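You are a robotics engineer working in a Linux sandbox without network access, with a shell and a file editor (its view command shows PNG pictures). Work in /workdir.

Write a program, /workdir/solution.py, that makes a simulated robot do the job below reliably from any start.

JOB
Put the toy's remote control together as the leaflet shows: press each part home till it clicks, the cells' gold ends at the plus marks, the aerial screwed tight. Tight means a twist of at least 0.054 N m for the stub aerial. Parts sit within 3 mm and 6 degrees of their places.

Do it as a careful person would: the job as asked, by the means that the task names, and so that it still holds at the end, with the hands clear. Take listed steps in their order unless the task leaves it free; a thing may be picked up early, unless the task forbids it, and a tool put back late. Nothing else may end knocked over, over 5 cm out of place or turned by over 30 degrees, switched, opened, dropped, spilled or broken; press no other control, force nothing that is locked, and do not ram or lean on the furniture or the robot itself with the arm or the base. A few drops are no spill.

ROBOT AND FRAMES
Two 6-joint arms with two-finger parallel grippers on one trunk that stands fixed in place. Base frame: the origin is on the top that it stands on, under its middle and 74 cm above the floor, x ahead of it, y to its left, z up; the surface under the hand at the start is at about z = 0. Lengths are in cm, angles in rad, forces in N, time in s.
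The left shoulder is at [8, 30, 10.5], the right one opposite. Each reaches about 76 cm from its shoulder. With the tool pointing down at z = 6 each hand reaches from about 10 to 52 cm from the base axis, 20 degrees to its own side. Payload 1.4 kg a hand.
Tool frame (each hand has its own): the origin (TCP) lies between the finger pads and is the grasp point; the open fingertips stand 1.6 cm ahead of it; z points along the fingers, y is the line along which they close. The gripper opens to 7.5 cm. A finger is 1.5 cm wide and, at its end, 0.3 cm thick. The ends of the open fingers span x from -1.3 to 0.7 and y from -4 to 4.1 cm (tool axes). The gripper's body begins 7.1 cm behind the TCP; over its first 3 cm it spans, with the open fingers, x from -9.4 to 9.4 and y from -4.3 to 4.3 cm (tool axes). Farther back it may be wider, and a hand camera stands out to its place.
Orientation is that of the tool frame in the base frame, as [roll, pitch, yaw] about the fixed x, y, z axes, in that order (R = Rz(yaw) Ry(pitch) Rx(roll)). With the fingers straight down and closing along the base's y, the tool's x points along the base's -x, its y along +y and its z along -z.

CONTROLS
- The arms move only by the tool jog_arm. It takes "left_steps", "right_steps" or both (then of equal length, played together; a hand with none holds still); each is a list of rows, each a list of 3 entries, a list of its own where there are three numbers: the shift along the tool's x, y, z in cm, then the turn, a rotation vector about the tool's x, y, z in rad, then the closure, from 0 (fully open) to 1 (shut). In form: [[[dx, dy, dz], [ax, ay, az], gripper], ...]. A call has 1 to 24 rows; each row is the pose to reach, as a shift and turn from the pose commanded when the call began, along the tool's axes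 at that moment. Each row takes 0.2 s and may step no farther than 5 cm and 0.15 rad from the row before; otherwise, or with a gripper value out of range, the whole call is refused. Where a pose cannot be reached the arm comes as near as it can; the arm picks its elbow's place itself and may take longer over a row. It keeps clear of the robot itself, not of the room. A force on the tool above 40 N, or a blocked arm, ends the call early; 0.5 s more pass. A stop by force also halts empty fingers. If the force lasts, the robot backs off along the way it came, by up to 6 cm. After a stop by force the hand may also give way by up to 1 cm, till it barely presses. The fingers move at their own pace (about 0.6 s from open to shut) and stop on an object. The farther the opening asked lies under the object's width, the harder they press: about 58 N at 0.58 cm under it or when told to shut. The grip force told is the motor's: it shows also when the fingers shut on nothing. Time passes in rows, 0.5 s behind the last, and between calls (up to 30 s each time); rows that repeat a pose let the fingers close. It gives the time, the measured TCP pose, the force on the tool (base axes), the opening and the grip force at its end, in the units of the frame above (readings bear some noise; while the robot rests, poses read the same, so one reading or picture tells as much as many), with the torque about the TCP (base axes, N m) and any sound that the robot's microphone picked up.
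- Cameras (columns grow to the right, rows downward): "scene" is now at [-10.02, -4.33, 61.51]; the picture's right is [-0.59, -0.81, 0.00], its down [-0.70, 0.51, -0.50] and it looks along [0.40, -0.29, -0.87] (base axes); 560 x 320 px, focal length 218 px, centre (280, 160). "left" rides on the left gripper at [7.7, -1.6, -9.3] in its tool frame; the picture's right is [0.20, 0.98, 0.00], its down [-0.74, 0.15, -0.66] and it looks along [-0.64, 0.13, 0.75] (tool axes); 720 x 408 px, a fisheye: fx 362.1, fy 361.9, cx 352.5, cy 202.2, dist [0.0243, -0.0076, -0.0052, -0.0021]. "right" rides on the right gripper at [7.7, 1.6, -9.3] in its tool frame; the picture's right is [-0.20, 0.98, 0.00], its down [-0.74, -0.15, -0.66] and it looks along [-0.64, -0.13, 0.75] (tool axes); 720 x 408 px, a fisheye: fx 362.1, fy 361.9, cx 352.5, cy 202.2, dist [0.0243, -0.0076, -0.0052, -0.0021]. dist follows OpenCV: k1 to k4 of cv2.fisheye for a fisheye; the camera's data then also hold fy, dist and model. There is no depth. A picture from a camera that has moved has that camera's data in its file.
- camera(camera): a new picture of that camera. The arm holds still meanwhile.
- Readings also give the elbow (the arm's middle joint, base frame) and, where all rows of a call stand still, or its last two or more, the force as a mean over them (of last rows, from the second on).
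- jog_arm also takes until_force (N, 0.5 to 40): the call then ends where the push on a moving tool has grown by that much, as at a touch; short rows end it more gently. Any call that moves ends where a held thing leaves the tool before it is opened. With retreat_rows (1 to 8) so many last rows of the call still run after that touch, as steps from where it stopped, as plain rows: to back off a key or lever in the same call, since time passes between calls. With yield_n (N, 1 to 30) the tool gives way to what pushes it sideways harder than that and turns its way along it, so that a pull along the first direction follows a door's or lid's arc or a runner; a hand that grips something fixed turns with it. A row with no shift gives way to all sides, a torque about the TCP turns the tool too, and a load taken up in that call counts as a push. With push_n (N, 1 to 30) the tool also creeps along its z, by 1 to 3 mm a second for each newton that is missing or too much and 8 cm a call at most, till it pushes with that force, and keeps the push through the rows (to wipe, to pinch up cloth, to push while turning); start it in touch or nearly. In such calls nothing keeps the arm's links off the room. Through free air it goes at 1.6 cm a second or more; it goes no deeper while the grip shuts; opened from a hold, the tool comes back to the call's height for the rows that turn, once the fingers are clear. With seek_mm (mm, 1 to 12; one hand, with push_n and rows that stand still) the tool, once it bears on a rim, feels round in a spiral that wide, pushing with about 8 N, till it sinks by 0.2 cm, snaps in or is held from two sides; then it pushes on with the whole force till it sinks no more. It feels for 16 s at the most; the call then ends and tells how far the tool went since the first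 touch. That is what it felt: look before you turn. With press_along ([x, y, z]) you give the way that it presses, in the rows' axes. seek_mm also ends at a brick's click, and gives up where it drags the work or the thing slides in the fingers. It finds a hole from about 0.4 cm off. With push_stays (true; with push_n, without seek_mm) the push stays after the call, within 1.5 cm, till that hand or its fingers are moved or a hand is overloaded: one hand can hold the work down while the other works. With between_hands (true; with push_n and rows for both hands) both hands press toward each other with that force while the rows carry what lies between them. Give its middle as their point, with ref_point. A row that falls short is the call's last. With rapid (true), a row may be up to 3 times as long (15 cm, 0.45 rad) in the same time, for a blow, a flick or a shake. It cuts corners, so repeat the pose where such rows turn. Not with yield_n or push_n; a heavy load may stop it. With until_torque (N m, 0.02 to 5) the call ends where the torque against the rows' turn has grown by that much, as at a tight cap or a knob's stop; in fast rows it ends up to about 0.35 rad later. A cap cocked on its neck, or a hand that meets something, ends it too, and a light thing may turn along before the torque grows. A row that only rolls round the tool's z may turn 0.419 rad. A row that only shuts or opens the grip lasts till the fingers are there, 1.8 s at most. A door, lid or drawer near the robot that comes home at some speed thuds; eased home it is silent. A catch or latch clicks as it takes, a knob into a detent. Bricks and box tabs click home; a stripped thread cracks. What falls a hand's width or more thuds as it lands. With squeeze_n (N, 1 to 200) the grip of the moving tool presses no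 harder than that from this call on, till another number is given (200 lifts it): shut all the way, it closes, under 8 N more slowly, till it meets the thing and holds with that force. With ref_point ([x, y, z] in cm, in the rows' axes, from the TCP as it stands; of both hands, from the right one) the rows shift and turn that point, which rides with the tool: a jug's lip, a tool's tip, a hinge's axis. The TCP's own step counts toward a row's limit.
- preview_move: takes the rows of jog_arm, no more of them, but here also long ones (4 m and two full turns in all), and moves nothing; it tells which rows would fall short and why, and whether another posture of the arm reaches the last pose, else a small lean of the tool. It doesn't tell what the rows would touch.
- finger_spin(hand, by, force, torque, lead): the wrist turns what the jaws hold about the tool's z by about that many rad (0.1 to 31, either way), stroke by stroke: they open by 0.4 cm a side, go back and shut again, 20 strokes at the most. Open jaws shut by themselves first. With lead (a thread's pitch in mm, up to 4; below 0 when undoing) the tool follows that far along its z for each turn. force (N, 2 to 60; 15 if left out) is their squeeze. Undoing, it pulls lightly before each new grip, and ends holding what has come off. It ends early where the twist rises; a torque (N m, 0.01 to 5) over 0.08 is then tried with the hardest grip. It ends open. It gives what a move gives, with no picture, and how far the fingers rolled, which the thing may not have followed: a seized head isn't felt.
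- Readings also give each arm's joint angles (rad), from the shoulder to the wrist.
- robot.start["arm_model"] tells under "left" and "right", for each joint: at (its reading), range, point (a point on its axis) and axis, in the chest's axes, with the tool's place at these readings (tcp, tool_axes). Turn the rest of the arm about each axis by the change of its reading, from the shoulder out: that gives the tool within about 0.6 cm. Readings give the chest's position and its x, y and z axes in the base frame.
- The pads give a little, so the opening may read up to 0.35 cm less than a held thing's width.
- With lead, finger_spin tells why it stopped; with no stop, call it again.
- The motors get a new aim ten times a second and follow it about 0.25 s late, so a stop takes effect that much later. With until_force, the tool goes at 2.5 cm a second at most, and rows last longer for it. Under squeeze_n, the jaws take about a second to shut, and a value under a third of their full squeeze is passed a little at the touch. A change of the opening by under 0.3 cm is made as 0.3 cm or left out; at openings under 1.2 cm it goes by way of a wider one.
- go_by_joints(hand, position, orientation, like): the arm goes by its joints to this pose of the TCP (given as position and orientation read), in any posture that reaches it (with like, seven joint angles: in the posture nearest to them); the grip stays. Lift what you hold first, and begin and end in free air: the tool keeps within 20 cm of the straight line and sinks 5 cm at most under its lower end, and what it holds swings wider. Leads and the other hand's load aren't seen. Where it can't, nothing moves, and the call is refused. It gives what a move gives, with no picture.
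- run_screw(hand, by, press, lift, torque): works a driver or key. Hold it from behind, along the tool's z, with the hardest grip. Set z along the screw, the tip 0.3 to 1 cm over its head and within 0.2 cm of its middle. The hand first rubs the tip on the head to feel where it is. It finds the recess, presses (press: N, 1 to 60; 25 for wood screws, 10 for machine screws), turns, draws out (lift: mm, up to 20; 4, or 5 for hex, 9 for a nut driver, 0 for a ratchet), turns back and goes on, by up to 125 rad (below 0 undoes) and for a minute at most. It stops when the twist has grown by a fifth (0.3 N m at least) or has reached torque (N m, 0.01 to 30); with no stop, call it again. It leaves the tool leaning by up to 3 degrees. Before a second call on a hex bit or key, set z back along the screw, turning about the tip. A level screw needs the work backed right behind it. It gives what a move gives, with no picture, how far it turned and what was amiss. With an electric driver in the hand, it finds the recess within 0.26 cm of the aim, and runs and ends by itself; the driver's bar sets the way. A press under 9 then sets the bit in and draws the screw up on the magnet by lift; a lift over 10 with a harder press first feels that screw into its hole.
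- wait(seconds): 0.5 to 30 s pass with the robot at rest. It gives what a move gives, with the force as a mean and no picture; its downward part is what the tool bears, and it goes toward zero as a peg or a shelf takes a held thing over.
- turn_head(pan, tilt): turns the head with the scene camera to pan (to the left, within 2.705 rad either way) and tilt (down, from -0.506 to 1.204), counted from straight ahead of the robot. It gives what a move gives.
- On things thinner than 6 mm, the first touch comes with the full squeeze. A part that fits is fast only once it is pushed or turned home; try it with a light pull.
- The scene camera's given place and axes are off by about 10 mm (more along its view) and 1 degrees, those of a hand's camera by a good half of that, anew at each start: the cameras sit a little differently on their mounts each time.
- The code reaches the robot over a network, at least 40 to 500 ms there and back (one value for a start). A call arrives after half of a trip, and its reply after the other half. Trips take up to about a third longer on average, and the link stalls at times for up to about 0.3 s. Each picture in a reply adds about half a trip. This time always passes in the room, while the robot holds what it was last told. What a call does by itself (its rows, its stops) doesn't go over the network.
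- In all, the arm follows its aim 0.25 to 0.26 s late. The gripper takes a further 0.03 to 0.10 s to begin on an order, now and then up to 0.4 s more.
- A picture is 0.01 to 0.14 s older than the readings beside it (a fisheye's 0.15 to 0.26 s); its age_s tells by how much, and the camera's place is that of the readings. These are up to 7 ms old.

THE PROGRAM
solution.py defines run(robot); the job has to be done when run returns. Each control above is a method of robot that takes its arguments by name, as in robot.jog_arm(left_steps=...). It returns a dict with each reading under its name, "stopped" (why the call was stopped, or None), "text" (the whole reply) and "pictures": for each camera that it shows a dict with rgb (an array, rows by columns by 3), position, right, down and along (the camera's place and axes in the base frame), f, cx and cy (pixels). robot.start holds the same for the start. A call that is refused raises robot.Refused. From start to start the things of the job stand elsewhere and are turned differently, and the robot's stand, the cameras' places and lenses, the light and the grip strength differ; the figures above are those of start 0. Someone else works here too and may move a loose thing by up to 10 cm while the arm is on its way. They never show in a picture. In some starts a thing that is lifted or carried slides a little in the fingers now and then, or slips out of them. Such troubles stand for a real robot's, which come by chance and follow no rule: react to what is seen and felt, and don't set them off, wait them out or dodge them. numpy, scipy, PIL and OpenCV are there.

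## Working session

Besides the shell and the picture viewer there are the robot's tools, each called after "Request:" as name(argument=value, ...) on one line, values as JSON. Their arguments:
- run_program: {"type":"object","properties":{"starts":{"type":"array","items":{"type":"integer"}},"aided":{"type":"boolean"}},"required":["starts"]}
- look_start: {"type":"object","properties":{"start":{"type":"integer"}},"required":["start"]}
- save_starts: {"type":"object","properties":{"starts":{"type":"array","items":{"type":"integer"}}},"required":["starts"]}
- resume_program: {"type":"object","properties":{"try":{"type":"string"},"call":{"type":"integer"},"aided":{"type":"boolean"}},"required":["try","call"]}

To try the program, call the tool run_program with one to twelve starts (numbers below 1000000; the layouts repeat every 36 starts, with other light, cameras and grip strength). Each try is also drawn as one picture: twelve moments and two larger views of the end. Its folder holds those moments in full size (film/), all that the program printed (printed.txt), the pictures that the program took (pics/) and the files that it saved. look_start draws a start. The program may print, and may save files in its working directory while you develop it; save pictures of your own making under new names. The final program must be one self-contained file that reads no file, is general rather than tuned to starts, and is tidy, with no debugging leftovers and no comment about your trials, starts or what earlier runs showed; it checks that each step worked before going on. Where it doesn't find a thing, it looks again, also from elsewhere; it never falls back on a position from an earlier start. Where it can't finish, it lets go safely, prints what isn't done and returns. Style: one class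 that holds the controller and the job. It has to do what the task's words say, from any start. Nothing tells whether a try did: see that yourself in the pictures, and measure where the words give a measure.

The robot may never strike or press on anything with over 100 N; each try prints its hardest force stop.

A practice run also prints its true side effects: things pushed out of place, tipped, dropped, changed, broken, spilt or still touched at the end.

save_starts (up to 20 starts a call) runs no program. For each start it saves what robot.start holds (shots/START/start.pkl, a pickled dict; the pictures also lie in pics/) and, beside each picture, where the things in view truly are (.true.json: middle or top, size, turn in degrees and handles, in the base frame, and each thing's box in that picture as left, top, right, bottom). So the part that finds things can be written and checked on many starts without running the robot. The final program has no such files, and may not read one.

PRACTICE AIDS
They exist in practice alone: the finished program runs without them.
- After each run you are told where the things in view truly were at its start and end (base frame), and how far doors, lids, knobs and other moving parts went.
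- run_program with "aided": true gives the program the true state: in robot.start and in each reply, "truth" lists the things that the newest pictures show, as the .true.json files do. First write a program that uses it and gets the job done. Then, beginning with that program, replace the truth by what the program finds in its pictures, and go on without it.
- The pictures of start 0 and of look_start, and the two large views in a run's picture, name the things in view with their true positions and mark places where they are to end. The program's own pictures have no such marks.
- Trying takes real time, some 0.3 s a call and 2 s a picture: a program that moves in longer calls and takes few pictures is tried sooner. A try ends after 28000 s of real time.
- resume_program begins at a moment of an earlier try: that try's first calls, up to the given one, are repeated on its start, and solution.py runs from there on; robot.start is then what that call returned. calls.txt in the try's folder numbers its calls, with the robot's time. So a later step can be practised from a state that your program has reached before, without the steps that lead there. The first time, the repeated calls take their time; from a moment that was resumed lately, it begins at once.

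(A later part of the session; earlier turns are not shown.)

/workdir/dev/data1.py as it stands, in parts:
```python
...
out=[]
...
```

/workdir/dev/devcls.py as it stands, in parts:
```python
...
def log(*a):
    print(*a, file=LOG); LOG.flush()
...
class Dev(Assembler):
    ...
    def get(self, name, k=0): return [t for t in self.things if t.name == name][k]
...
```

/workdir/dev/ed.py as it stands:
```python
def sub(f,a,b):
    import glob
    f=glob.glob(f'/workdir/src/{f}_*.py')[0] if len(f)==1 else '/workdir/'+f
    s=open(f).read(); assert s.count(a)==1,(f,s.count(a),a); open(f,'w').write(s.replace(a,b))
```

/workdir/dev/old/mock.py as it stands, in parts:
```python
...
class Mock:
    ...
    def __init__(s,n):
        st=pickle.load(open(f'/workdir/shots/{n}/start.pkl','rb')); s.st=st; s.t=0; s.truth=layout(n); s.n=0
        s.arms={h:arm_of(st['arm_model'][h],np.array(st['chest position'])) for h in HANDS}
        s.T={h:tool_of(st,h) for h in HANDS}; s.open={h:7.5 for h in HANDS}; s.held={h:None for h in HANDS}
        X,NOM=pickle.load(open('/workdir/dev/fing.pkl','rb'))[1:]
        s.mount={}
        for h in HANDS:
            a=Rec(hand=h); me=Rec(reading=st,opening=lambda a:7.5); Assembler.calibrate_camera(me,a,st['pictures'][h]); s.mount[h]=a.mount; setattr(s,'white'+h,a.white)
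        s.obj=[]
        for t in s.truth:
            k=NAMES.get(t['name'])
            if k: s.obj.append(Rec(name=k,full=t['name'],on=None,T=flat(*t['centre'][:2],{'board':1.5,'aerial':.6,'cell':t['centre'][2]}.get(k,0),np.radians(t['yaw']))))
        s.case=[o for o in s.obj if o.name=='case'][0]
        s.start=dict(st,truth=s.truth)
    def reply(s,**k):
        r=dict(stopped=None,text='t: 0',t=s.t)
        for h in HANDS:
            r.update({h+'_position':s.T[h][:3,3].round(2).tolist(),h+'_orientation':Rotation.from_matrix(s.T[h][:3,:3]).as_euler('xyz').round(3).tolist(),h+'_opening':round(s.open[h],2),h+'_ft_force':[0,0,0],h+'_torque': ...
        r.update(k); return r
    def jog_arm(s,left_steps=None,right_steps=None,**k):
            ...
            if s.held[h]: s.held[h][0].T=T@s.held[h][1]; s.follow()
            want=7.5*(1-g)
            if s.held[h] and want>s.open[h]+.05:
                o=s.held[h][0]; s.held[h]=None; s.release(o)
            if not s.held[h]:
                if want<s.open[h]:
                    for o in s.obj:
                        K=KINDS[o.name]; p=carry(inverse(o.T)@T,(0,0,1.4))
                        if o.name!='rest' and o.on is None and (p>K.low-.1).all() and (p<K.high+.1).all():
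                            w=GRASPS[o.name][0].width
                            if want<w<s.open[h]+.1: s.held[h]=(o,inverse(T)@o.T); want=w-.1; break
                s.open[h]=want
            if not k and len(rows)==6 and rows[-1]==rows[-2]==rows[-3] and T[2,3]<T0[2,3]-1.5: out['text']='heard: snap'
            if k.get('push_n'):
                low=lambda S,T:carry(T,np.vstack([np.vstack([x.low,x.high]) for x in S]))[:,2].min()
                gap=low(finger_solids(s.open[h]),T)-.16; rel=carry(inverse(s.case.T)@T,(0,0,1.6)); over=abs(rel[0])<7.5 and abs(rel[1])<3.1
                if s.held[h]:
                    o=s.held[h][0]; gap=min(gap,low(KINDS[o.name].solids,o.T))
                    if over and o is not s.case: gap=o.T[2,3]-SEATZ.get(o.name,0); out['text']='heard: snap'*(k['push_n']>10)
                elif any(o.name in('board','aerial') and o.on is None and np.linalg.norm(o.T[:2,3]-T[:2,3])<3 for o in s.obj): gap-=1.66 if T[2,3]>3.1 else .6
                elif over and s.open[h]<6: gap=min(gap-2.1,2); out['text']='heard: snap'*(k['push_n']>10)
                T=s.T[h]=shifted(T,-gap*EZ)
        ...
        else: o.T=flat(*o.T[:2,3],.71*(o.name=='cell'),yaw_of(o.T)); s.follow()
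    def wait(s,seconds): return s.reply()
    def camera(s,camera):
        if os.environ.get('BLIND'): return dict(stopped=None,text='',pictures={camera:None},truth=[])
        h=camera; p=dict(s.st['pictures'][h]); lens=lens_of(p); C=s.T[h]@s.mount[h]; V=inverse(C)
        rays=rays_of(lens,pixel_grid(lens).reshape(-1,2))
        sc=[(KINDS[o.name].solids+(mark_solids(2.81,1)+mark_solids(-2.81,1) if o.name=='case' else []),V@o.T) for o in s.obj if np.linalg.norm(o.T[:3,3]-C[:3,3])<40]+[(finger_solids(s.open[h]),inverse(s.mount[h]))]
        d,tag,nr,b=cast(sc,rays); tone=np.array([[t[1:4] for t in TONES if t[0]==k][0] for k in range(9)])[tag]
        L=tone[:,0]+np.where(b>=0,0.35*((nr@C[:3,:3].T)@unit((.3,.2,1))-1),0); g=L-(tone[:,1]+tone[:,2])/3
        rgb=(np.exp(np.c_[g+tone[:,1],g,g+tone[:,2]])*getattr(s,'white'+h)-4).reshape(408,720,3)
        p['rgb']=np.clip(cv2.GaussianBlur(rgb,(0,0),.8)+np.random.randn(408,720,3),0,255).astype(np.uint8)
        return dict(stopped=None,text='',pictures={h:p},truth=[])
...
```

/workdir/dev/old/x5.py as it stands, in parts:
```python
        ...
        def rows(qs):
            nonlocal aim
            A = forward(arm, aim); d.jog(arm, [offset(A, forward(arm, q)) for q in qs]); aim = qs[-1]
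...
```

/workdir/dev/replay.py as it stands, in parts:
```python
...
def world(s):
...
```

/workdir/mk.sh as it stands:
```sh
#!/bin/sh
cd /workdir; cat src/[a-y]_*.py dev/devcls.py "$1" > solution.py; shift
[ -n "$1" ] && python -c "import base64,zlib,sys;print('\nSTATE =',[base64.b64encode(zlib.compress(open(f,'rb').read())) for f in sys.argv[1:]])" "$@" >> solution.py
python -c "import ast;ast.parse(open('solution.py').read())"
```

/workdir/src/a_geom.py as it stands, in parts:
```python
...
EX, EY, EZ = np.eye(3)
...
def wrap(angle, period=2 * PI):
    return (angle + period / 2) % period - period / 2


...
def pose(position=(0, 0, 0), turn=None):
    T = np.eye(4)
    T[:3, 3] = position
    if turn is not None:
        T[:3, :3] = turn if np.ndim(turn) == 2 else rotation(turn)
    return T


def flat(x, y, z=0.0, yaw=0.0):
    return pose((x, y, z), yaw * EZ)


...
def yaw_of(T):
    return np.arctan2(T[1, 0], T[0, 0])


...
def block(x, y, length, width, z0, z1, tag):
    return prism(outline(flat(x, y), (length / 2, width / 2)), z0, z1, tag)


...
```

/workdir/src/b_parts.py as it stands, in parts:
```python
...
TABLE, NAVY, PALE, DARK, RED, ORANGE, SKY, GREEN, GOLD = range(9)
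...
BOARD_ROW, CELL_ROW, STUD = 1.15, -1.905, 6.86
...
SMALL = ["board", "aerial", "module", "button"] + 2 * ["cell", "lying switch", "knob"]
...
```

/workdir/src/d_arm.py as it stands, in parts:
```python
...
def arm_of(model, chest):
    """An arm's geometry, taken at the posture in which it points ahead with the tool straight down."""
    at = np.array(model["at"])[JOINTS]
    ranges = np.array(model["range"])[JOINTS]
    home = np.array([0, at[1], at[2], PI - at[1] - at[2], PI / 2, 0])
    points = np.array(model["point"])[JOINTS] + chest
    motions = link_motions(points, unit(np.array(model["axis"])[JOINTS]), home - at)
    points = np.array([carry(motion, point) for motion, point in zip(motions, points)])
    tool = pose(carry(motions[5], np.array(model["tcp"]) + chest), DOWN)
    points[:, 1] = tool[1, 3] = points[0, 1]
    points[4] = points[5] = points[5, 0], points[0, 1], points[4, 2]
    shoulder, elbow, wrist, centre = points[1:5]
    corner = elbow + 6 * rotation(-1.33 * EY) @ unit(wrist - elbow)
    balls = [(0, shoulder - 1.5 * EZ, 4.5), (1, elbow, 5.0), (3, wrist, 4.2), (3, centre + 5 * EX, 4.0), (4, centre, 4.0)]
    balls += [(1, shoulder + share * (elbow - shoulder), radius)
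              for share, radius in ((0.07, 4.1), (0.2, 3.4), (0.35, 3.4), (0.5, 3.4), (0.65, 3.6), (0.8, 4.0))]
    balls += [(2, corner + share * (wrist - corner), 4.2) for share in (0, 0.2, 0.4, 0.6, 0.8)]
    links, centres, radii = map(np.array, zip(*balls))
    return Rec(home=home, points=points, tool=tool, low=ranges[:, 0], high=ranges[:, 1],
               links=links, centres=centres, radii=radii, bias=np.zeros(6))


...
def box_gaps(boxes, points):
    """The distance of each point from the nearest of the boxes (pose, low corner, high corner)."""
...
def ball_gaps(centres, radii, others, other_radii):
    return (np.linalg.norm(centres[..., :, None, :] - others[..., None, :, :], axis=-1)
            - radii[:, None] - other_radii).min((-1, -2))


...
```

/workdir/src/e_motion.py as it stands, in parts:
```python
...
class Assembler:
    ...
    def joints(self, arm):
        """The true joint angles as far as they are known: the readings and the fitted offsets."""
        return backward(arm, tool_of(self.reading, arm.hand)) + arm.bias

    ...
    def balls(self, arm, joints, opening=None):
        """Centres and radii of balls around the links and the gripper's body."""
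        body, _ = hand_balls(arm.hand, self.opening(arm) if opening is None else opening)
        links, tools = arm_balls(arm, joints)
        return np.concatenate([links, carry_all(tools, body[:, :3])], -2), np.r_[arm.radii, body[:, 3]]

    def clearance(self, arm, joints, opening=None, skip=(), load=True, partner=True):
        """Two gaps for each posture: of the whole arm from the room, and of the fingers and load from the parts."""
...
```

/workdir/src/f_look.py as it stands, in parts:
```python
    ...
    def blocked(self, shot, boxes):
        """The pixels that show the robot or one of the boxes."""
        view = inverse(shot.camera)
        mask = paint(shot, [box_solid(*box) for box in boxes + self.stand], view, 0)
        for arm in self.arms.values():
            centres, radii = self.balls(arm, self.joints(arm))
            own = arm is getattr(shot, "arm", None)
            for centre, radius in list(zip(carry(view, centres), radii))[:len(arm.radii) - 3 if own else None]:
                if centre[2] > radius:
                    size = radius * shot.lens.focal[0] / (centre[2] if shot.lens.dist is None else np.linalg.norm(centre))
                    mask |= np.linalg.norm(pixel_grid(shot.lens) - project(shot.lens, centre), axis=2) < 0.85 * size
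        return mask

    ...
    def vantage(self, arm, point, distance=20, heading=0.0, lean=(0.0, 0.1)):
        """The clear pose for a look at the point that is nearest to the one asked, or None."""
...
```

Request:
run_program(starts=[108,109,110,111,112,113,114,115,116,117,118,119], aided=true)

```text
start 108: the program ran to its end; ended at 90 s after 64 calls; force stops 0; side effects: none; picture: runs/041_start108/film.png
truly, at the start (base frame, cm): remote control case middle [22.7, -13.3, 1.7], turned -19.0 degrees; horn button middle [35.5, -25.3, 0.9], turned -48.0 degrees; battery cell middle [19.0, 7.9, 0.7], turned 19.0 degrees; battery cell middle [29.1, 6.5, 1.3], turned -52.0 degrees; circuit board middle [35.7, 6.9, 2.0], turned -113.0 degrees; lever switch middle [18.0, -26.5, 1.0], turned 47.0 degrees; lever switch middle [29.7, -33.3, 1.0], turned -152.0 degrees; radio module middle [27.1, -43.7, 0.5], turned -19.0 degrees; face cover middle [15.3, -56.9, 0.7], turned 169.0 degrees; lever knob middle [23.8, -23.9, 0.6], turned 22.0 degrees; stub aerial middle [27.4, 3.1, 4.2], turned -113.0 degrees; battery cover middle [42.3, -12.7, 0.6], turned 93.0 degrees; parts rest middle [32.4, 7.3, 0.8], turned -113.0 degrees; remote control leaflet middle [61.1, -8.8, 13.3], turned -91.0 degrees; core pin holder middle [31.0, 61.5, 1.0], turned -90.0 degrees
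truly, at the end (base frame, cm): remote control case middle [22.7, -13.3, 1.7], turned -19.0 degrees; horn button middle [35.5, -25.3, 0.9], turned -48.0 degrees; battery cell middle [19.0, 7.9, 0.7], turned 19.0 degrees; battery cell middle [29.1, 6.5, 1.3], turned -52.0 degrees; circuit board middle [35.7, 6.9, 2.0], turned -113.0 degrees; lever switch middle [18.0, -26.5, 1.0], turned 47.0 degrees; lever switch middle [29.7, -33.3, 1.0], turned -152.0 degrees; radio module middle [27.1, -43.7, 0.5], turned -19.0 degrees; face cover middle [15.3, -56.9, 0.7], turned 169.0 degrees; lever knob middle [23.8, -23.9, 0.6], turned 22.0 degrees; stub aerial middle [27.4, 3.1, 4.2], turned -113.0 degrees; battery cover middle [42.3, -12.7, 0.6], turned 93.0 degrees; parts rest middle [32.4, 7.3, 0.8], turned -113.0 degrees; remote control leaflet middle [61.1, -8.8, 13.3], turned -91.0 degrees; core pin holder middle [31.0, 61.5, 1.0], turned -90.0 degrees
Stopped because not found: case, rest, face cover, battery cover. Not done: board, switch, switch, button, module, face cover, knob, knob, aerial, cell, cell, battery cover

start 109: the program ran to its end; ended at 79 s after 53 calls; force stops 0; side effects: none; picture: runs/041_start109/film.png
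truly, at the start (base frame, cm): remote control case middle [54.5, -39.1, 1.7], turned 35.0 degrees; horn button middle [32.9, -36.6, 0.9], turned 144.0 degrees; battery cell middle [5.2, -10.7, 0.7], turned 104.0 degrees; battery cell middle [11.3, -2.9, 0.7], turned 18.0 degrees; circuit board middle [15.7, 13.4, 2.0], turned -45.0 degrees; lever switch middle [30.4, -12.9, 1.0], turned -163.0 degrees; lever switch middle [40.7, -14.4, 1.0], turned -44.0 degrees; radio module middle [38.2, -20.1, 0.5], turned -32.0 degrees; face cover middle [22.4, -19.6, 0.7], turned 112.0 degrees; lever knob middle [31.7, 8.8, 0.6], turned 44.0 degrees; lever knob middle [48.1, -17.2, 0.6], turned -165.0 degrees; stub aerial middle [16.1, 4.2, 4.2], turned -45.0 degrees; battery cover middle [45.6, -6.2, 0.6], turned -50.0 degrees; parts rest middle [14.1, 10.5, 0.8], turned -45.0 degrees; remote control leaflet middle [52.0, 9.7, 13.3], turned -41.0 degrees
truly, at the end (base frame, cm): remote control case middle [54.5, -39.1, 1.7], turned 35.0 degrees; horn button middle [32.9, -36.6, 0.9], turned 144.0 degrees; battery cell middle [5.2, -10.7, 0.7], turned 104.0 degrees; battery cell middle [11.3, -2.9, 0.7], turned 18.0 degrees; circuit board middle [15.7, 13.4, 2.0], turned -45.0 degrees; lever switch middle [30.4, -12.9, 1.0], turned -163.0 degrees; lever switch middle [40.7, -14.4, 1.0], turned -44.0 degrees; radio module middle [38.2, -20.1, 0.5], turned -32.0 degrees; face cover middle [22.4, -19.6, 0.7], turned 112.0 degrees; lever knob middle [31.7, 8.8, 0.6], turned 44.0 degrees; lever knob middle [48.1, -17.2, 0.6], turned -165.0 degrees; stub aerial middle [16.1, 4.2, 4.2], turned -45.0 degrees; battery cover middle [45.6, -6.2, 0.6], turned -50.0 degrees; remote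 control leaflet middle [52.0, 9.7, 13.3], turned -41.0 degrees; parts rest middle [14.1, 10.5, 0.8], turned -45.0 degrees
Stopped because not found: case, rest, face cover, battery cover. Not done: board, switch, switch, button, module, face cover, knob, knob, aerial, cell, cell, battery cover

start 110: the program ran to its end; ended at 89 s after 50 calls; force stops 0; side effects: none; picture: runs/041_start110/film.png
truly, at the start (base frame, cm): remote control case middle [16.5, 0.7, 1.7], turned -170.0 degrees; horn button middle [32.3, -6.1, 0.9], turned 38.0 degrees; battery cell middle [17.1, 27.1, 1.1], turned 45.0 degrees; battery cell middle [34.4, 26.7, 0.7], turned -111.0 degrees; circuit board middle [27.7, 25.0, 2.0], turned -90.0 degrees; lever switch middle [21.4, -34.9, 1.0], turned 69.0 degrees; lever switch middle [19.6, -23.1, 1.0], turned 117.0 degrees; radio module middle [20.9, -13.3, 0.5], turned 64.0 degrees; face cover middle [45.1, -27.2, 0.7], turned 27.0 degrees; lever knob middle [37.0, 7.5, 0.6], turned -101.0 degrees; lever knob middle [25.6, -33.1, 0.6], turned 22.0 degrees; stub aerial middle [21.5, 18.2, 4.2], turned -90.0 degrees; battery cover middle [7.4, 14.6, 0.6], turned 32.0 degrees; parts rest middle [24.5, 24.0, 0.8], turned -90.0 degrees; remote control leaflet middle [53.5, 11.1, 13.3], turned -93.0 degrees
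truly, at the end (base frame, cm): remote control case middle [16.5, 0.7, 1.7], turned -170.0 degrees; horn button middle [32.3, -6.1, 0.9], turned 38.0 degrees; battery cell middle [17.1, 27.1, 1.1], turned 45.0 degrees; battery cell middle [34.4, 26.7, 0.7], turned -111.0 degrees; circuit board middle [27.7, 25.0, 2.0], turned -90.0 degrees; lever switch middle [21.4, -34.9, 1.0], turned 69.0 degrees; lever switch middle [19.6, -23.1, 1.0], turned 117.0 degrees; radio module middle [20.9, -13.3, 0.5], turned 64.0 degrees; face cover middle [45.1, -27.2, 0.7], turned 27.0 degrees; lever knob middle [37.0, 7.5, 0.6], turned -101.0 degrees; lever knob middle [25.6, -33.1, 0.6], turned 22.0 degrees; stub aerial middle [21.5, 18.2, 4.2], turned -90.0 degrees; battery cover middle [7.4, 14.6, 0.6], turned 32.0 degrees; parts rest middle [24.5, 24.0, 0.8], turned -90.0 degrees; remote control leaflet middle [53.5, 11.1, 13.3], turned -93.0 degrees
Stopped because not found: case, rest, face cover, battery cover. Not done: board, switch, switch, button, module, face cover, knob, knob, aerial, cell, cell, battery cover

start 111: the program ran to its end; ended at 96 s after 50 calls; force stops 0; side effects: none; picture: runs/041_start111/film.png
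truly, at the start (base frame, cm): remote control case middle [28.4, -9.0, 1.7], turned 103.0 degrees; horn button middle [35.4, -23.2, 0.9], turned 109.0 degrees; battery cell middle [33.7, 15.8, 0.7], turned 147.0 degrees; battery cell middle [45.8, 15.3, 0.7], turned 71.0 degrees; circuit board middle [23.7, 23.2, 2.0], turned -69.0 degrees; lever switch middle [29.7, -21.1, 1.0], turned -51.0 degrees; lever switch middle [21.8, 2.4, 1.0], turned -39.0 degrees; radio module middle [36.7, -27.6, 0.5], turned -155.0 degrees; face cover middle [25.3, -36.3, 0.7], turned 93.0 degrees; lever knob middle [20.9, -14.3, 0.6], turned -11.0 degrees; stub aerial middle [20.3, 14.6, 4.2], turned -69.0 degrees; battery cover middle [39.6, -8.9, 0.6], turned 66.0 degrees; parts rest middle [21.1, 21.1, 0.8], turned -69.0 degrees; remote control leaflet middle [61.0, -0.7, 13.3], turned -89.0 degrees; core pin holder middle [31.0, 71.5, 1.0], turned -90.0 degrees
truly, at the end (base frame, cm): remote control case middle [28.4, -9.0, 1.7], turned 103.0 degrees; horn button middle [35.4, -23.2, 0.9], turned 109.0 degrees; battery cell middle [33.7, 15.8, 0.7], turned 147.0 degrees; battery cell middle [45.8, 15.3, 0.7], turned 71.0 degrees; circuit board middle [23.7, 23.2, 2.0], turned -69.0 degrees; lever switch middle [29.7, -21.1, 1.0], turned -51.0 degrees; lever switch middle [21.8, 2.4, 1.0], turned -39.0 degrees; radio module middle [36.7, -27.6, 0.5], turned -155.0 degrees; face cover middle [25.3, -36.3, 0.7], turned 93.0 degrees; lever knob middle [20.9, -14.3, 0.6], turned -11.0 degrees; stub aerial middle [20.3, 14.6, 4.2], turned -69.0 degrees; battery cover middle [39.6, -8.9, 0.6], turned 66.0 degrees; parts rest middle [21.1, 21.1, 0.8], turned -69.0 degrees;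 remote control leaflet middle [61.0, -0.7, 13.3], turned -89.0 degrees; core pin holder middle [31.0, 71.5, 1.0], turned -90.0 degrees
Stopped because not found: case, rest, face cover, battery cover. Not done: board, switch, switch, button, module, face cover, knob, knob, aerial, cell, cell, battery cover

start 112: the program ran to its end; ended at 72 s after 50 calls; force stops 0; side effects: none; picture: runs/041_start112/film.png
truly, at the start (base frame, cm): remote control case middle [32.7, -17.8, 1.7], turned 154.0 degrees; horn button middle [34.6, -51.2, 0.9], turned -162.0 degrees; battery cell middle [5.4, 10.8, 0.7], turned -175.0 degrees; battery cell middle [14.7, 9.2, 0.7], turned 174.0 degrees; circuit board middle [39.7, 7.4, 2.0], turned -79.0 degrees; lever switch middle [13.2, -44.1, 1.0], turned 174.0 degrees; radio module middle [37.8, -32.3, 0.5], turned 77.0 degrees; face cover middle [34.2, -41.8, 0.7], turned 160.0 degrees; lever knob middle [27.4, -27.2, 0.6], turned -77.0 degrees; stub aerial middle [34.9, -0.4, 4.2], turned -79.0 degrees; battery cover middle [15.6, -7.3, 0.6], turned 140.0 degrees; parts rest middle [36.7, 5.9, 0.8], turned -79.0 degrees; remote control leaflet middle [60.1, -9.4, 13.3], turned -94.0 degrees; core pin holder middle [31.0, 61.5, 1.0], turned -90.0 degrees
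truly, at the end (base frame, cm): remote control case middle [32.7, -17.8, 1.7], turned 154.0 degrees; horn button middle [34.6, -51.2, 0.9], turned -162.0 degrees; battery cell middle [5.4, 10.8, 0.7], turned -175.0 degrees; battery cell middle [14.7, 9.2, 0.7], turned 174.0 degrees; circuit board middle [39.7, 7.4, 2.0], turned -79.0 degrees; lever switch middle [13.2, -44.1, 1.0], turned 174.0 degrees; radio module middle [37.8, -32.3, 0.5], turned 77.0 degrees; face cover middle [34.2, -41.8, 0.7], turned 160.0 degrees; lever knob middle [27.4, -27.2, 0.6], turned -77.0 degrees; stub aerial middle [34.9, -0.4, 4.2], turned -79.0 degrees; battery cover middle [15.6, -7.3, 0.6], turned 140.0 degrees; parts rest middle [36.7, 5.9, 0.8], turned -79.0 degrees; remote control leaflet middle [60.1, -9.4, 13.3], turned -94.0 degrees; core pin holder middle [31.0, 61.5, 1.0], turned -90.0 degrees
Stopped because not found: case, rest, face cover, battery cover. Not done: board, switch, switch, button, module, face cover, knob, knob, aerial, cell, cell, battery cover

start 113: the program ran to its end; ended at 88 s after 51 calls; force stops 0; side effects: none; picture: runs/041_start113/film.png
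truly, at the start (base frame, cm): remote control case middle [40.0, -24.9, 1.7], turned -17.0 degrees; horn button middle [20.5, -51.1, 0.9], turned -10.0 degrees; battery cell middle [9.4, 7.1, 0.7], turned 15.0 degrees; battery cell middle [17.9, 5.5, 0.7], turned 104.0 degrees; circuit board middle [40.3, 10.7, 2.0], turned -102.0 degrees; lever switch middle [22.2, -5.9, 1.0], turned 124.0 degrees; lever switch middle [12.2, -11.9, 1.0], turned 27.0 degrees; radio module middle [26.4, -1.4, 0.5], turned 11.0 degrees; face cover middle [22.5, -19.5, 0.7], turned -163.0 degrees; lever knob middle [32.8, -49.4, 0.6], turned -115.0 degrees; lever knob middle [46.0, -39.4, 0.6], turned -9.0 degrees; stub aerial middle [32.8, 5.4, 4.2], turned -102.0 degrees; battery cover middle [39.7, -8.0, 0.6], turned -75.0 degrees; remote control leaflet middle [60.9, -23.4, 13.3], turned -88.0 degrees; parts rest middle [37.0, 10.4, 0.8], turned -102.0 degrees; core pin holder middle [31.0, 61.5, 1.0], turned -90.0 degrees
truly, at the end (base frame, cm): remote control case middle [40.0, -24.9, 1.7], turned -17.0 degrees; horn button middle [20.5, -51.1, 0.9], turned -10.0 degrees; battery cell middle [9.4, 7.1, 0.7], turned 15.0 degrees; battery cell middle [17.9, 5.5, 0.7], turned 104.0 degrees; circuit board middle [40.3, 10.7, 2.0], turned -102.0 degrees; lever switch middle [22.2, -5.9, 1.0], turned 124.0 degrees; lever switch middle [12.2, -11.9, 1.0], turned 27.0 degrees; radio module middle [26.4, -1.4, 0.5], turned 11.0 degrees; face cover middle [22.5, -19.5, 0.7], turned -163.0 degrees; lever knob middle [32.8, -49.4, 0.6], turned -115.0 degrees; lever knob middle [46.0, -39.4, 0.6], turned -9.0 degrees; stub aerial middle [32.8, 5.4, 4.2], turned -102.0 degrees; battery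 cover middle [39.7, -8.0, 0.6], turned -75.0 degrees; remote control leaflet middle [60.9, -23.4, 13.3], turned -88.0 degrees; parts rest middle [37.0, 10.4, 0.8], turned -102.0 degrees; core pin holder middle [31.0, 61.5, 1.0], turned -90.0 degrees
Stopped because not found: case, rest, face cover, battery cover. Not done: board, switch, switch, button, module, face cover, knob, knob, aerial, cell, cell, battery cover

start 114: the program ran to its end; ended at 84 s after 52 calls; force stops 0; side effects: none; picture: runs/041_start114/film.png
truly, at the start (base frame, cm): remote control case middle [34.8, -11.3, 1.7], turned 161.0 degrees; horn button middle [41.9, -30.6, 0.9], turned 179.0 degrees; battery cell middle [10.8, 10.3, 0.7], turned 93.0 degrees; battery cell middle [23.6, 23.3, 0.7], turned -90.0 degrees; circuit board middle [34.7, 8.0, 2.0], turned -91.0 degrees; lever switch middle [34.2, -45.6, 1.0], turned 33.0 degrees; lever switch middle [46.1, -17.7, 1.0], turned 61.0 degrees; radio module middle [14.2, -9.5, 0.5], turned 159.0 degrees; face cover middle [31.7, -33.7, 0.7], turned 130.0 degrees; stub aerial middle [28.4, 1.3, 4.2], turned -91.0 degrees; battery cover middle [44.8, 6.4, 0.6], turned -96.0 degrees; remote control leaflet middle [60.3, -14.0, 13.3], turned -90.0 degrees; parts rest middle [31.5, 7.0, 0.8], turned -91.0 degrees; core pin holder middle [31.0, 61.5, 1.0], turned -90.0 degrees
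truly, at the end (base frame, cm): remote control case middle [34.8, -11.3, 1.7], turned 161.0 degrees; horn button middle [41.9, -30.6, 0.9], turned 179.0 degrees; battery cell middle [10.8, 10.3, 0.7], turned 93.0 degrees; battery cell middle [23.6, 23.3, 0.7], turned -90.0 degrees; circuit board middle [34.7, 8.0, 2.0], turned -91.0 degrees; lever switch middle [34.2, -45.6, 1.0], turned 33.0 degrees; lever switch middle [46.1, -17.7, 1.0], turned 61.0 degrees; radio module middle [14.2, -9.5, 0.5], turned 159.0 degrees; face cover middle [31.7, -33.7, 0.7], turned 130.0 degrees; stub aerial middle [28.4, 1.3, 4.2], turned -91.0 degrees; battery cover middle [44.8, 6.4, 0.6], turned -96.0 degrees; remote control leaflet middle [60.3, -14.0, 13.3], turned -90.0 degrees; parts rest middle [31.5, 7.0, 0.8], turned -91.0 degrees; core pin holder middle [31.0, 61.5, 1.0], turned -90.0 degrees
Stopped because not found: case, rest, face cover, battery cover. Not done: board, switch, switch, button, module, face cover, knob, knob, aerial, cell, cell, battery cover

start 115: the program ran to its end; ended at 75 s after 50 calls; force stops 0; side effects: none; picture: runs/041_start115/film.png
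truly, at the start (base frame, cm): remote control case middle [11.5, -11.5, 1.7], turned -102.0 degrees; horn button middle [22.0, -17.2, 0.9], turned 2.0 degrees; battery cell middle [17.3, 6.2, 0.7], turned 130.0 degrees; battery cell middle [10.1, 17.1, 0.7], turned 84.0 degrees; circuit board middle [39.4, 20.6, 2.0], turned -101.0 degrees; lever switch middle [33.4, 0.9, 1.0], turned 47.0 degrees; lever switch middle [34.4, -15.3, 1.0], turned 138.0 degrees; radio module middle [25.6, -33.5, 0.5], turned -117.0 degrees; face cover middle [42.9, -26.8, 0.7], turned 110.0 degrees; stub aerial middle [32.0, 15.2, 4.2], turned -101.0 degrees; battery cover middle [39.8, -1.7, 0.6], turned -105.0 degrees; parts rest middle [36.0, 20.3, 0.8], turned -101.0 degrees; remote control leaflet middle [61.9, -0.4, 13.3], turned -89.0 degrees; core pin holder middle [31.0, 71.5, 1.0], turned -90.0 degrees
truly, at the end (base frame, cm): remote control case middle [11.5, -11.5, 1.7], turned -102.0 degrees; horn button middle [22.0, -17.2, 0.9], turned 2.0 degrees; battery cell middle [17.3, 6.2, 0.7], turned 130.0 degrees; battery cell middle [10.1, 17.1, 0.7], turned 84.0 degrees; circuit board middle [39.4, 20.6, 2.0], turned -101.0 degrees; lever switch middle [33.4, 0.9, 1.0], turned 47.0 degrees; lever switch middle [34.4, -15.3, 1.0], turned 138.0 degrees; radio module middle [25.6, -33.5, 0.5], turned -117.0 degrees; face cover middle [42.9, -26.8, 0.7], turned 110.0 degrees; lever knob middle [21.0, -2.6, 0.6], turned 58.0 degrees; lever knob middle [17.6, -41.4, 0.6], turned -10.0 degrees; stub aerial middle [32.0, 15.2, 4.2], turned -101.0 degrees; battery cover middle [39.8, -1.7, 0.6], turned -105.0 degrees; parts rest middle [36.0, 20.3, 0.8], turned -101.0 degrees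; remote control leaflet middle [61.9, -0.4, 13.3], turned -89.0 degrees; core pin holder middle [31.0, 71.5, 1.0], turned -90.0 degrees
Stopped because not found: case, rest, face cover, battery cover. Not done: board, switch, switch, button, module, face cover, knob, knob, aerial, cell, cell, battery cover

start 116: the program ran to its end; ended at 108 s after 63 calls; force stops 0; side effects: none; picture: runs/041_start116/film.png
truly, at the start (base frame, cm): remote control case middle [32.0, 0.1, 1.7], turned -40.0 degrees; battery cell middle [13.5, 24.4, 0.7], turned -153.0 degrees; battery cell middle [25.0, 32.7, 1.3], turned 4.0 degrees; circuit board middle [32.9, 31.6, 2.0], turned -89.0 degrees; lever switch middle [26.4, 11.2, 1.0], turned -22.0 degrees; lever switch middle [25.7, -13.7, 1.0], turned -167.0 degrees; radio module middle [23.3, -20.4, 0.5], turned -75.0 degrees; face cover middle [13.8, -10.3, 0.7], turned 160.0 degrees; lever knob middle [38.9, -10.5, 0.6], turned -136.0 degrees; lever knob middle [35.0, -9.6, 0.6], turned -168.0 degrees; stub aerial middle [26.9, 24.7, 4.2], turned -89.0 degrees; battery cover middle [43.9, 20.1, 0.6], turned 96.0 degrees; parts rest middle [29.8, 30.5, 0.8], turned -89.0 degrees; remote control leaflet middle [60.2, 3.4, 13.3], turned -91.0 degrees
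truly, at the end (base frame, cm): remote control case middle [32.0, 0.1, 1.7], turned -40.0 degrees; horn button middle [23.8, 16.9, 0.9], turned -116.0 degrees; battery cell middle [13.5, 24.4, 0.7], turned -153.0 degrees; battery cell middle [25.0, 32.7, 1.3], turned 4.0 degrees; circuit board middle [32.9, 31.6, 2.0], turned -89.0 degrees; lever switch middle [26.4, 11.2, 1.0], turned -22.0 degrees; lever switch middle [25.7, -13.7, 1.0], turned -167.0 degrees; radio module middle [23.3, -20.4, 0.5], turned -75.0 degrees; face cover middle [13.8, -10.3, 0.7], turned 160.0 degrees; lever knob middle [38.9, -10.5, 0.6], turned -136.0 degrees; lever knob middle [35.0, -9.6, 0.6], turned -168.0 degrees; stub aerial middle [26.9, 24.7, 4.2], turned -89.0 degrees; battery cover middle [43.9, 20.1, 0.6], turned 96.0 degrees; parts rest middle [29.8, 30.5, 0.8], turned -89.0 degrees; remote control leaflet middle [60.2, 3.4, 13.3], turned -91.0 degrees
Stopped because not found: case, rest, face cover, battery cover. Not done: board, switch, switch, button, module, face cover, knob, knob, aerial, cell, cell, battery cover

start 117: the program ran to its end; ended at 91 s after 66 calls; force stops 0; side effects: none; picture: runs/041_start117/film.png
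truly, at the start (base frame, cm): remote control case middle [31.5, 22.4, 1.7], turned -5.0 degrees; horn button middle [28.7, -7.6, 0.9], turned -26.0 degrees; battery cell middle [8.9, 48.8, 0.7], turned 153.0 degrees; battery cell middle [22.6, 35.1, 0.7], turned 139.0 degrees; circuit board middle [37.6, 41.4, 2.0], turned -82.0 degrees; lever switch middle [14.7, 7.6, 1.0], turned 41.0 degrees; lever switch middle [23.9, -16.0, 1.0], turned -122.0 degrees; radio module middle [41.9, 3.6, 0.5], turned -110.0 degrees; face cover middle [29.3, -27.1, 0.7], turned 110.0 degrees; lever knob middle [18.9, -6.6, 0.6], turned 66.0 degrees; stub aerial middle [32.4, 33.8, 4.2], turned -82.0 degrees; battery cover middle [31.7, 10.1, 0.6], turned -20.0 degrees; parts rest middle [34.6, 40.0, 0.8], turned -82.0 degrees; remote control leaflet middle [56.9, 21.8, 13.3], turned -88.0 degrees
truly, at the end (base frame, cm): remote control case middle [31.5, 22.4, 1.7], turned -5.0 degrees; horn button middle [28.7, -7.6, 0.9], turned -26.0 degrees; battery cell middle [22.6, 35.1, 0.7], turned 139.0 degrees; circuit board middle [37.6, 41.4, 2.0], turned -82.0 degrees; lever switch middle [14.7, 7.6, 1.0], turned 41.0 degrees; lever switch middle [23.9, -16.0, 1.0], turned -122.0 degrees; radio module middle [41.9, 3.6, 0.5], turned -110.0 degrees; face cover middle [29.3, -27.1, 0.7], turned 110.0 degrees; lever knob middle [20.8, 11.0, 0.6], turned -8.0 degrees; lever knob middle [18.9, -6.6, 0.6], turned 66.0 degrees; stub aerial middle [32.4, 33.8, 4.2], turned -82.0 degrees; battery cover middle [31.7, 10.1, 0.6], turned -20.0 degrees; parts rest middle [34.6, 40.0, 0.8], turned -82.0 degrees; remote control leaflet middle [56.9, 21.8, 13.3], turned -88.0 degrees
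Stopped because not found: case, rest, face cover, battery cover. Not done: board, switch, switch, button, module, face cover, knob, knob, aerial, cell, cell, battery cover

start 118: the program ran to its end; ended at 73 s after 51 calls; force stops 0; side effects: none; picture: runs/041_start118/film.png
truly, at the start (base frame, cm): remote control case middle [17.1, 1.3, 1.7], turned -169.0 degrees; battery cell middle [37.2, 32.3, 1.3], turned -25.0 degrees; battery cell middle [16.3, 20.4, 0.7], turned 76.0 degrees; circuit board middle [43.2, 25.4, 2.0], turned -92.0 degrees; lever switch middle [29.7, -17.0, 1.0], turned 57.0 degrees; lever switch middle [28.9, 17.9, 1.0], turned 54.0 degrees; radio module middle [47.6, -9.4, 0.5], turned -47.0 degrees; face cover middle [33.6, -30.0, 0.7], turned -166.0 degrees; lever knob middle [36.5, -11.9, 0.6], turned -179.0 degrees; stub aerial middle [36.7, 18.9, 4.2], turned -92.0 degrees; battery cover middle [40.9, -1.1, 0.6], turned -88.0 degrees; parts rest middle [39.9, 24.5, 0.8], turned -92.0 degrees; remote control leaflet middle [61.2, 5.5, 13.3], turned -88.0 degrees
truly, at the end (base frame, cm): remote control case middle [17.1, 1.3, 1.7], turned -169.0 degrees; horn button middle [26.2, -9.3, 0.9], turned -1.0 degrees; battery cell middle [37.2, 32.3, 1.3], turned -25.0 degrees; battery cell middle [16.3, 20.4, 0.7], turned 76.0 degrees; circuit board middle [43.2, 25.4, 2.0], turned -92.0 degrees; lever switch middle [29.7, -17.0, 1.0], turned 57.0 degrees; lever switch middle [28.9, 17.9, 1.0], turned 54.0 degrees; radio module middle [47.6, -9.4, 0.5], turned -47.0 degrees; face cover middle [33.6, -30.0, 0.7], turned -166.0 degrees; lever knob middle [36.5, -11.9, 0.6], turned -179.0 degrees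; stub aerial middle [36.7, 18.9, 4.2], turned -92.0 degrees; battery cover middle [40.9, -1.1, 0.6], turned -88.0 degrees; parts rest middle [39.9, 24.5, 0.8], turned -92.0 degrees; remote control leaflet middle [61.2, 5.5, 13.3], turned -88.0 degrees
Stopped because not found: case, rest, face cover, battery cover. Not done: board, switch, switch, button, module, face cover, knob, knob, aerial, cell, cell, battery cover

start 119: the program ran to its end; ended at 83 s after 62 calls; force stops 0; side effects: none; picture: runs/041_start119/film.png
truly, at the start (base frame, cm): remote control case middle [22.9, 5.6, 1.7], turned 3.0 degrees; battery cell middle [17.4, 19.7, 0.7], turned -22.0 degrees; battery cell middle [14.7, 24.4, 0.7], turned 160.0 degrees; circuit board middle [37.3, 21.3, 2.0], turned -125.0 degrees; lever switch middle [31.1, -3.8, 1.0], turned 107.0 degrees; lever switch middle [19.0, -15.3, 1.0], turned 163.0 degrees; radio module middle [17.8, -19.8, 0.5], turned 111.0 degrees; face cover middle [31.2, -32.1, 0.7], turned 16.0 degrees; lever knob middle [30.2, -15.8, 0.6], turned 153.0 degrees; lever knob middle [39.7, -38.9, 0.6], turned 100.0 degrees; stub aerial middle [28.3, 19.2, 4.2], turned -125.0 degrees; battery cover middle [45.0, -11.3, 0.6], turned -115.0 degrees; parts rest middle [34.1, 22.3, 0.8], turned -125.0 degrees; remote control leaflet middle [61.5, -3.8, 13.3], turned -91.0 degrees; core pin holder middle [31.0, 71.5, 1.0], turned -90.0 degrees
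truly, at the end (base frame, cm): remote control case middle [22.9, 5.6, 1.7], turned 3.0 degrees; battery cell middle [17.4, 19.7, 0.7], turned -22.0 degrees; battery cell middle [14.7, 24.4, 0.7], turned 160.0 degrees; circuit board middle [37.3, 21.3, 2.0], turned -125.0 degrees; lever switch middle [31.1, -3.8, 1.0], turned 107.0 degrees; lever switch middle [19.0, -15.3, 1.0], turned 163.0 degrees; radio module middle [17.8, -19.8, 0.5], turned 111.0 degrees; face cover middle [31.2, -32.1, 0.7], turned 16.0 degrees; lever knob middle [30.2, -15.8, 0.6], turned 153.0 degrees; lever knob middle [39.7, -38.9, 0.6], turned 100.0 degrees; stub aerial middle [28.3, 19.2, 4.2], turned -125.0 degrees; battery cover middle [45.0, -11.3, 0.6], turned -115.0 degrees; parts rest middle [34.1, 22.3, 0.8], turned -125.0 degrees; remote control leaflet middle [61.5, -3.8, 13.3], turned -91.0 degrees; core pin holder middle [31.0, 71.5, 1.0], turned -90.0 degrees
Stopped because not found: case, rest, face cover, battery cover. Not done: board, switch, switch, button, module, face cover, knob, knob, aerial, cell, cell, battery cover
```

```bash
cd /workdir && export OMP_NUM_THREADS=1 && head -5 runs/041_start119/log.txt | cut -c1-200; cat > /tmp/a.py <<'EOF'
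exec(open('/workdir/dev/replay.py').read())
a=world(11); arm=a.arms['right']
for c in (0,3):
    arm.caution=c; print(a.clearance(arm,a.joints(arm)[None]), a.vantage(arm,np.array([25,-5,0.]),33) is None)
q=a.joints(arm)[None]; c,r=a.balls(arm,q); up=np.flatnonzero(arm.links<2); L=len(arm.radii)
print(L,up)
EOF
python /tmp/a.py; sed -n '/def clearance/,/return np.real/p' src/e_motion.py | tail -22
```

```text
STEP 0 survey CHECKPOINT 0
cam left True
cam right True
   TROUBLE c8 not found: case, rest, face cover, battery cover
      at search_table:1716 < survey:1751
            part = arm.held.kind
            grid = lattice(np.eye(3), (part.high - part.low) / 2, (4, 1, 1)) + (part.high + part.low) / 2
            tips = np.vstack([tips, np.c_[carry(arm.held.in_tool, grid), np.zeros(len(grid))]])
        ends = carry_all(forward(arm, joints), tips[:, :3])
        boxes = self.boxes(skip) + self.stand
        moving, sizes = np.concatenate([centres[:, 1:], ends], 1), np.r_[radii[1:], tips[:, 3]]
        links = len(arm.radii)
        hand, upper = slice(links - 1, None), np.flatnonzero(arm.links < 2)
        gaps = [(box_gaps(self.room, moving) - sizes).min(1) - arm.caution,
                (np.minimum(box_gaps(boxes, centres[:, 1:]), centres[:, 1:, 2]) - radii[1:]).min(1),
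                ball_gaps(moving[:, hand], sizes[hand], centres[:, upper], radii[upper]) + 0.3,
                (centres[:, 4, :2] - arm.points[0, :2]) @ (1, 1j) * np.exp(-1j * joints[:, 0]) - 6]
        other = self.other(arm)
        others, other_radii = self.balls(other, self.joints(other))
        if partner:
            other_tips = hand_balls(other.hand, self.opening(other))[1][::3]
            others = np.vstack([others, carry(self.tool(other), other_tips[:, :3])])
            gaps.append(ball_gaps(moving, sizes, others, np.r_[other_radii, other_tips[:, 3]]) - 1 - other.caution)
        else:
            gaps.append(ball_gaps(moving, sizes, others[:1], other_radii[:1]) - 2)
        near = (np.minimum(box_gaps(boxes, ends), ends[..., 2] + (len(skip) > 0) * 9) - tips[:, 3]).min(1)
        return np.real(gaps).min(0), near - arm.cautionTraceback (most recent call last):
  File "/tmp/a.py", line 4, in <module>
    arm.caution=c; print(a.clearance(arm,a.joints(arm)[None]), a.vantage(arm,np.array([25,-5,0.]),33) is None)
                                                               ~~~~~~~~~^^^^^^^^^^^^^^^^^^^^^^^^^^^^^
  File "cls", line 418, in vantage
  File "cls", line 406, in viewpoints
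AttributeError: 'types.SimpleNamespace' object has no attribute 'mount'
```

```bash
cd /workdir && export OMP_NUM_THREADS=1 && python - <<'EOF'
exec(open('dev/ed.py').read())
sub('d','''    balls = [(0, shoulder - 1.5 * EZ, 4.5), (1, elbow, 5.0), (3, wrist, 4.2), (3, centre + 5 * EX, 4.0), (4, centre, 4.0)]
    balls += [(1, shoulder + share * (elbow - shoulder), radius)
              for share, radius in ((0.07, 4.1), (0.2, 3.4), (0.35, 3.4), (0.5, 3.4), (0.65, 3.6), (0.8, 4.0))]
    balls += [(2, corner + share * (wrist - corner), 4.2) for share in (0, 0.2, 0.4, 0.6, 0.8)]
''','''    balls = [(0, shoulder - 1.5 * EZ, 4.5)]
    balls += [(1, shoulder + share * (elbow - shoulder), radius)
              for share, radius in ((0.07, 4.1), (0.2, 3.4), (0.35, 3.4), (0.5, 3.4), (0.65, 3.6), (0.8, 4.0), (1, 5.0))]
    balls += [(2, corner + share * (wrist - corner), 4.2) for share in (0, 0.2, 0.4, 0.6, 0.8)]
    balls += [(3, wrist, 4.2), (3, centre + 5 * EX, 4.0), (4, centre, 4.0)]
''')
sub('e','''        moving, sizes = np.concatenate([centres[:, 1:], ends], 1), np.r_[radii[1:], tips[:, 3]]
        links = len(arm.radii)
        hand, upper = slice(links - 1, None), np.flatnonzero(arm.links < 2)
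        gaps = [(box_gaps(self.room, moving) - sizes).min(1) - arm.caution,
                (np.minimum(box_gaps(boxes, centres[:, 1:]), centres[:, 1:, 2]) - radii[1:]).min(1),
                ball_gaps(moving[:, hand], sizes[hand], centres[:, upper], radii[upper]) + 0.3,
                (centres[:, 4, :2] - arm.points[0, :2]) @ (1, 1j) * np.exp(-1j * joints[:, 0]) - 6]
''','''        moving, sizes = np.concatenate([centres, ends], 1), np.r_[radii, tips[:, 3]]
        hand, upper = len(arm.radii), np.flatnonzero(arm.links < 2)
        gaps = [(box_gaps(self.room, moving) - sizes).min(1) - arm.caution,
                (np.minimum(box_gaps(boxes, centres[:, 3:]), centres[:, 3:, 2]) - radii[3:]).min(1),
                ball_gaps(moving[:, hand:], sizes[hand:], centres[:, upper], radii[upper]) + 0.3,
                (centres[:, hand - 1, :2] - arm.points[0, :2]) @ (1, 1j) * np.exp(-1j * joints[:, 0]) - 6]
''')
sub('f','''[:len(arm.radii) - 3 if own else None]''','''[:(arm.links < 2).sum() if own else None]''')
s=open('dev/old/mock.py').read()
s=s.replace("        s.start=dict(st,truth=s.truth)\n","        s.start=dict(st,truth=s.truth); s.turned=0\n        for k in ('knob','cell','lying switch','button'):\n            while sum(o.name==k for o in s.obj)<SMALL.count(k): s.obj.append(Rec(name=k,on=None,T=flat(17,-37+5*len(s.obj)%3,.69*(k=='cell'))))\n")
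s=s.replace("h+'_torque':[0,0,0]","h+'_torque':[0,0,.1*(s.turned>25.5)]")
s=s.replace("    def wait(s,seconds): return s.reply()\n","    def wait(s,seconds): return s.reply()\n    def turn_head(s,**k): return s.reply()\n")
s=s.replace("        if os.environ.get('BLIND')","        if camera=='scene': return dict(stopped=None,text='',pictures=s.st['pictures'],truth=[])\n        if os.environ.get('BLIND')")
s=s.replace("(mark_solids(2.81,1)+mark_solids(-2.81,1) if","([block(x+1,CELL_ROW,.5,.5,.26,.27,RED) for x in (2.81,-2.81)] if")
s=s.replace("<40]","<60]")
s=s.replace("            if not k and len(rows)==6 and rows[-1]==rows[-2]==rows[-3] and T[2,3]<T0[2,3]-1.5: out['text']='heard: snap'\n",
"""            if sys._getframe(3).f_code.co_name=='bear' or sys._getframe(4).f_code.co_name=='bear':
                out['text']='heard: snap'; s.turned+=max(0,wrap(yaw_of(T0)-yaw_of(T))); T=s.T[h]=pose(T0[:3,3],T[:3,:3])
                if s.held[h]: s.held[h][0].T=T@s.held[h][1]
""")
s=s.replace("if o.name!='rest' and o.on is None and","if o.name!='rest' and (o.on is None or o.name=='aerial') and")
open('dev/mock.py','w').write(s)
EOF
./mk.sh dev/none.py; (timeout 550 python dev/mock.py 11 > /tmp/m11.txt 2>&1 &  timeout 550 python dev/mock.py 3 > /tmp/m3.txt 2>&1; wait); cat /tmp/m11.txt /tmp/m3.txt | tail; grep -h "DONE\|TROUBLE\|  at \|Error" /tmp/mock/{11,3}/log.txt | cut -c1-150
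```

```text
Stopped because the board does not sit home. Not done: board, switch, switch, button, module, face cover, knob, knob, aerial, cell, cell, battery cover
mock 11 done in 58 s; robot time 248
Stopped because the board does not sit home. Not done: board, switch, switch, button, module, face cover, knob, knob, aerial, cell, cell, battery cover
mock 3 done in 69 s; robot time 307
DONE survey calls 66 cpu 37 t 70 
DONE settle_case calls 2 cpu 3 t 72 
   TROUBLE c118 the board does not sit home
      at fasten:1891 < fit_part:1913
   TROUBLE c138 the board does not sit home
      at fasten:1891 < fit_part:1913
   TROUBLE c158 the board does not sit home
      at fasten:1891 < fit_part:1913
   TROUBLE c178 the board does not sit home
      at fasten:1891 < fit_part:1913
   TROUBLE c198 the board does not sit home
      at fasten:1891 < fit_part:1913
   TROUBLE c218 the board does not sit home
      at fasten:1891 < fit_part:1913
   TROUBLE c238 the board does not sit home
      at fasten:1891 < fit_part:1913
   TROUBLE c258 the board does not sit home
      at fasten:1891 < fit_part:1913
DONE survey calls 70 cpu 43 t 74 
DONE settle_case calls 21 cpu 5 t 89 
   TROUBLE c142 the board does not sit home
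      at fasten:1891 < fit_part:1913
   TROUBLE c163 the board does not sit home
      at fasten:1891 < fit_part:1913
   TROUBLE c184 the board does not sit home
      at fasten:1891 < fit_part:1913
   TROUBLE c205 the board does not sit home
      at fasten:1891 < fit_part:1913
   TROUBLE c226 the board does not sit home
      at fasten:1891 < fit_part:1913
   TROUBLE c247 the board does not sit home
      at fasten:1891 < fit_part:1913
   TROUBLE c268 the board does not sit home
      at fasten:1891 < fit_part:1913
   TROUBLE c289 the board does not sit home
      at fasten:1891 < fit_part:1913
```

```bash
cd /workdir && export OMP_NUM_THREADS=1 && sed -i "s/if sys._getframe(3).f_code.co_name=='bear' or sys._getframe(4).f_code.co_name=='bear':/if 'bear' in [f.name for f in __import__('traceback').extract_stack()]:/" dev/mock.py && cat > dev/smoke.sh <<'EOF'
#!/bin/bash
cd /workdir; export OMP_NUM_THREADS=1
for s in "$@"; do timeout 560 python dev/mock.py $s > /tmp/m$s.txt 2>&1 & done; wait
for s in "$@"; do tail -4 /tmp/m$s.txt | cut -c1-200; grep -h "TROUBLE\|  at \|Error" /tmp/mock/$s/log.txt | cut -c1-150 | head -12; done
EOF
chmod +x dev/smoke.sh; dev/smoke.sh 11 3
```

```text
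mock 11 done in 157 s; robot time 599
mock 3 done in 142 s; robot time 606
```

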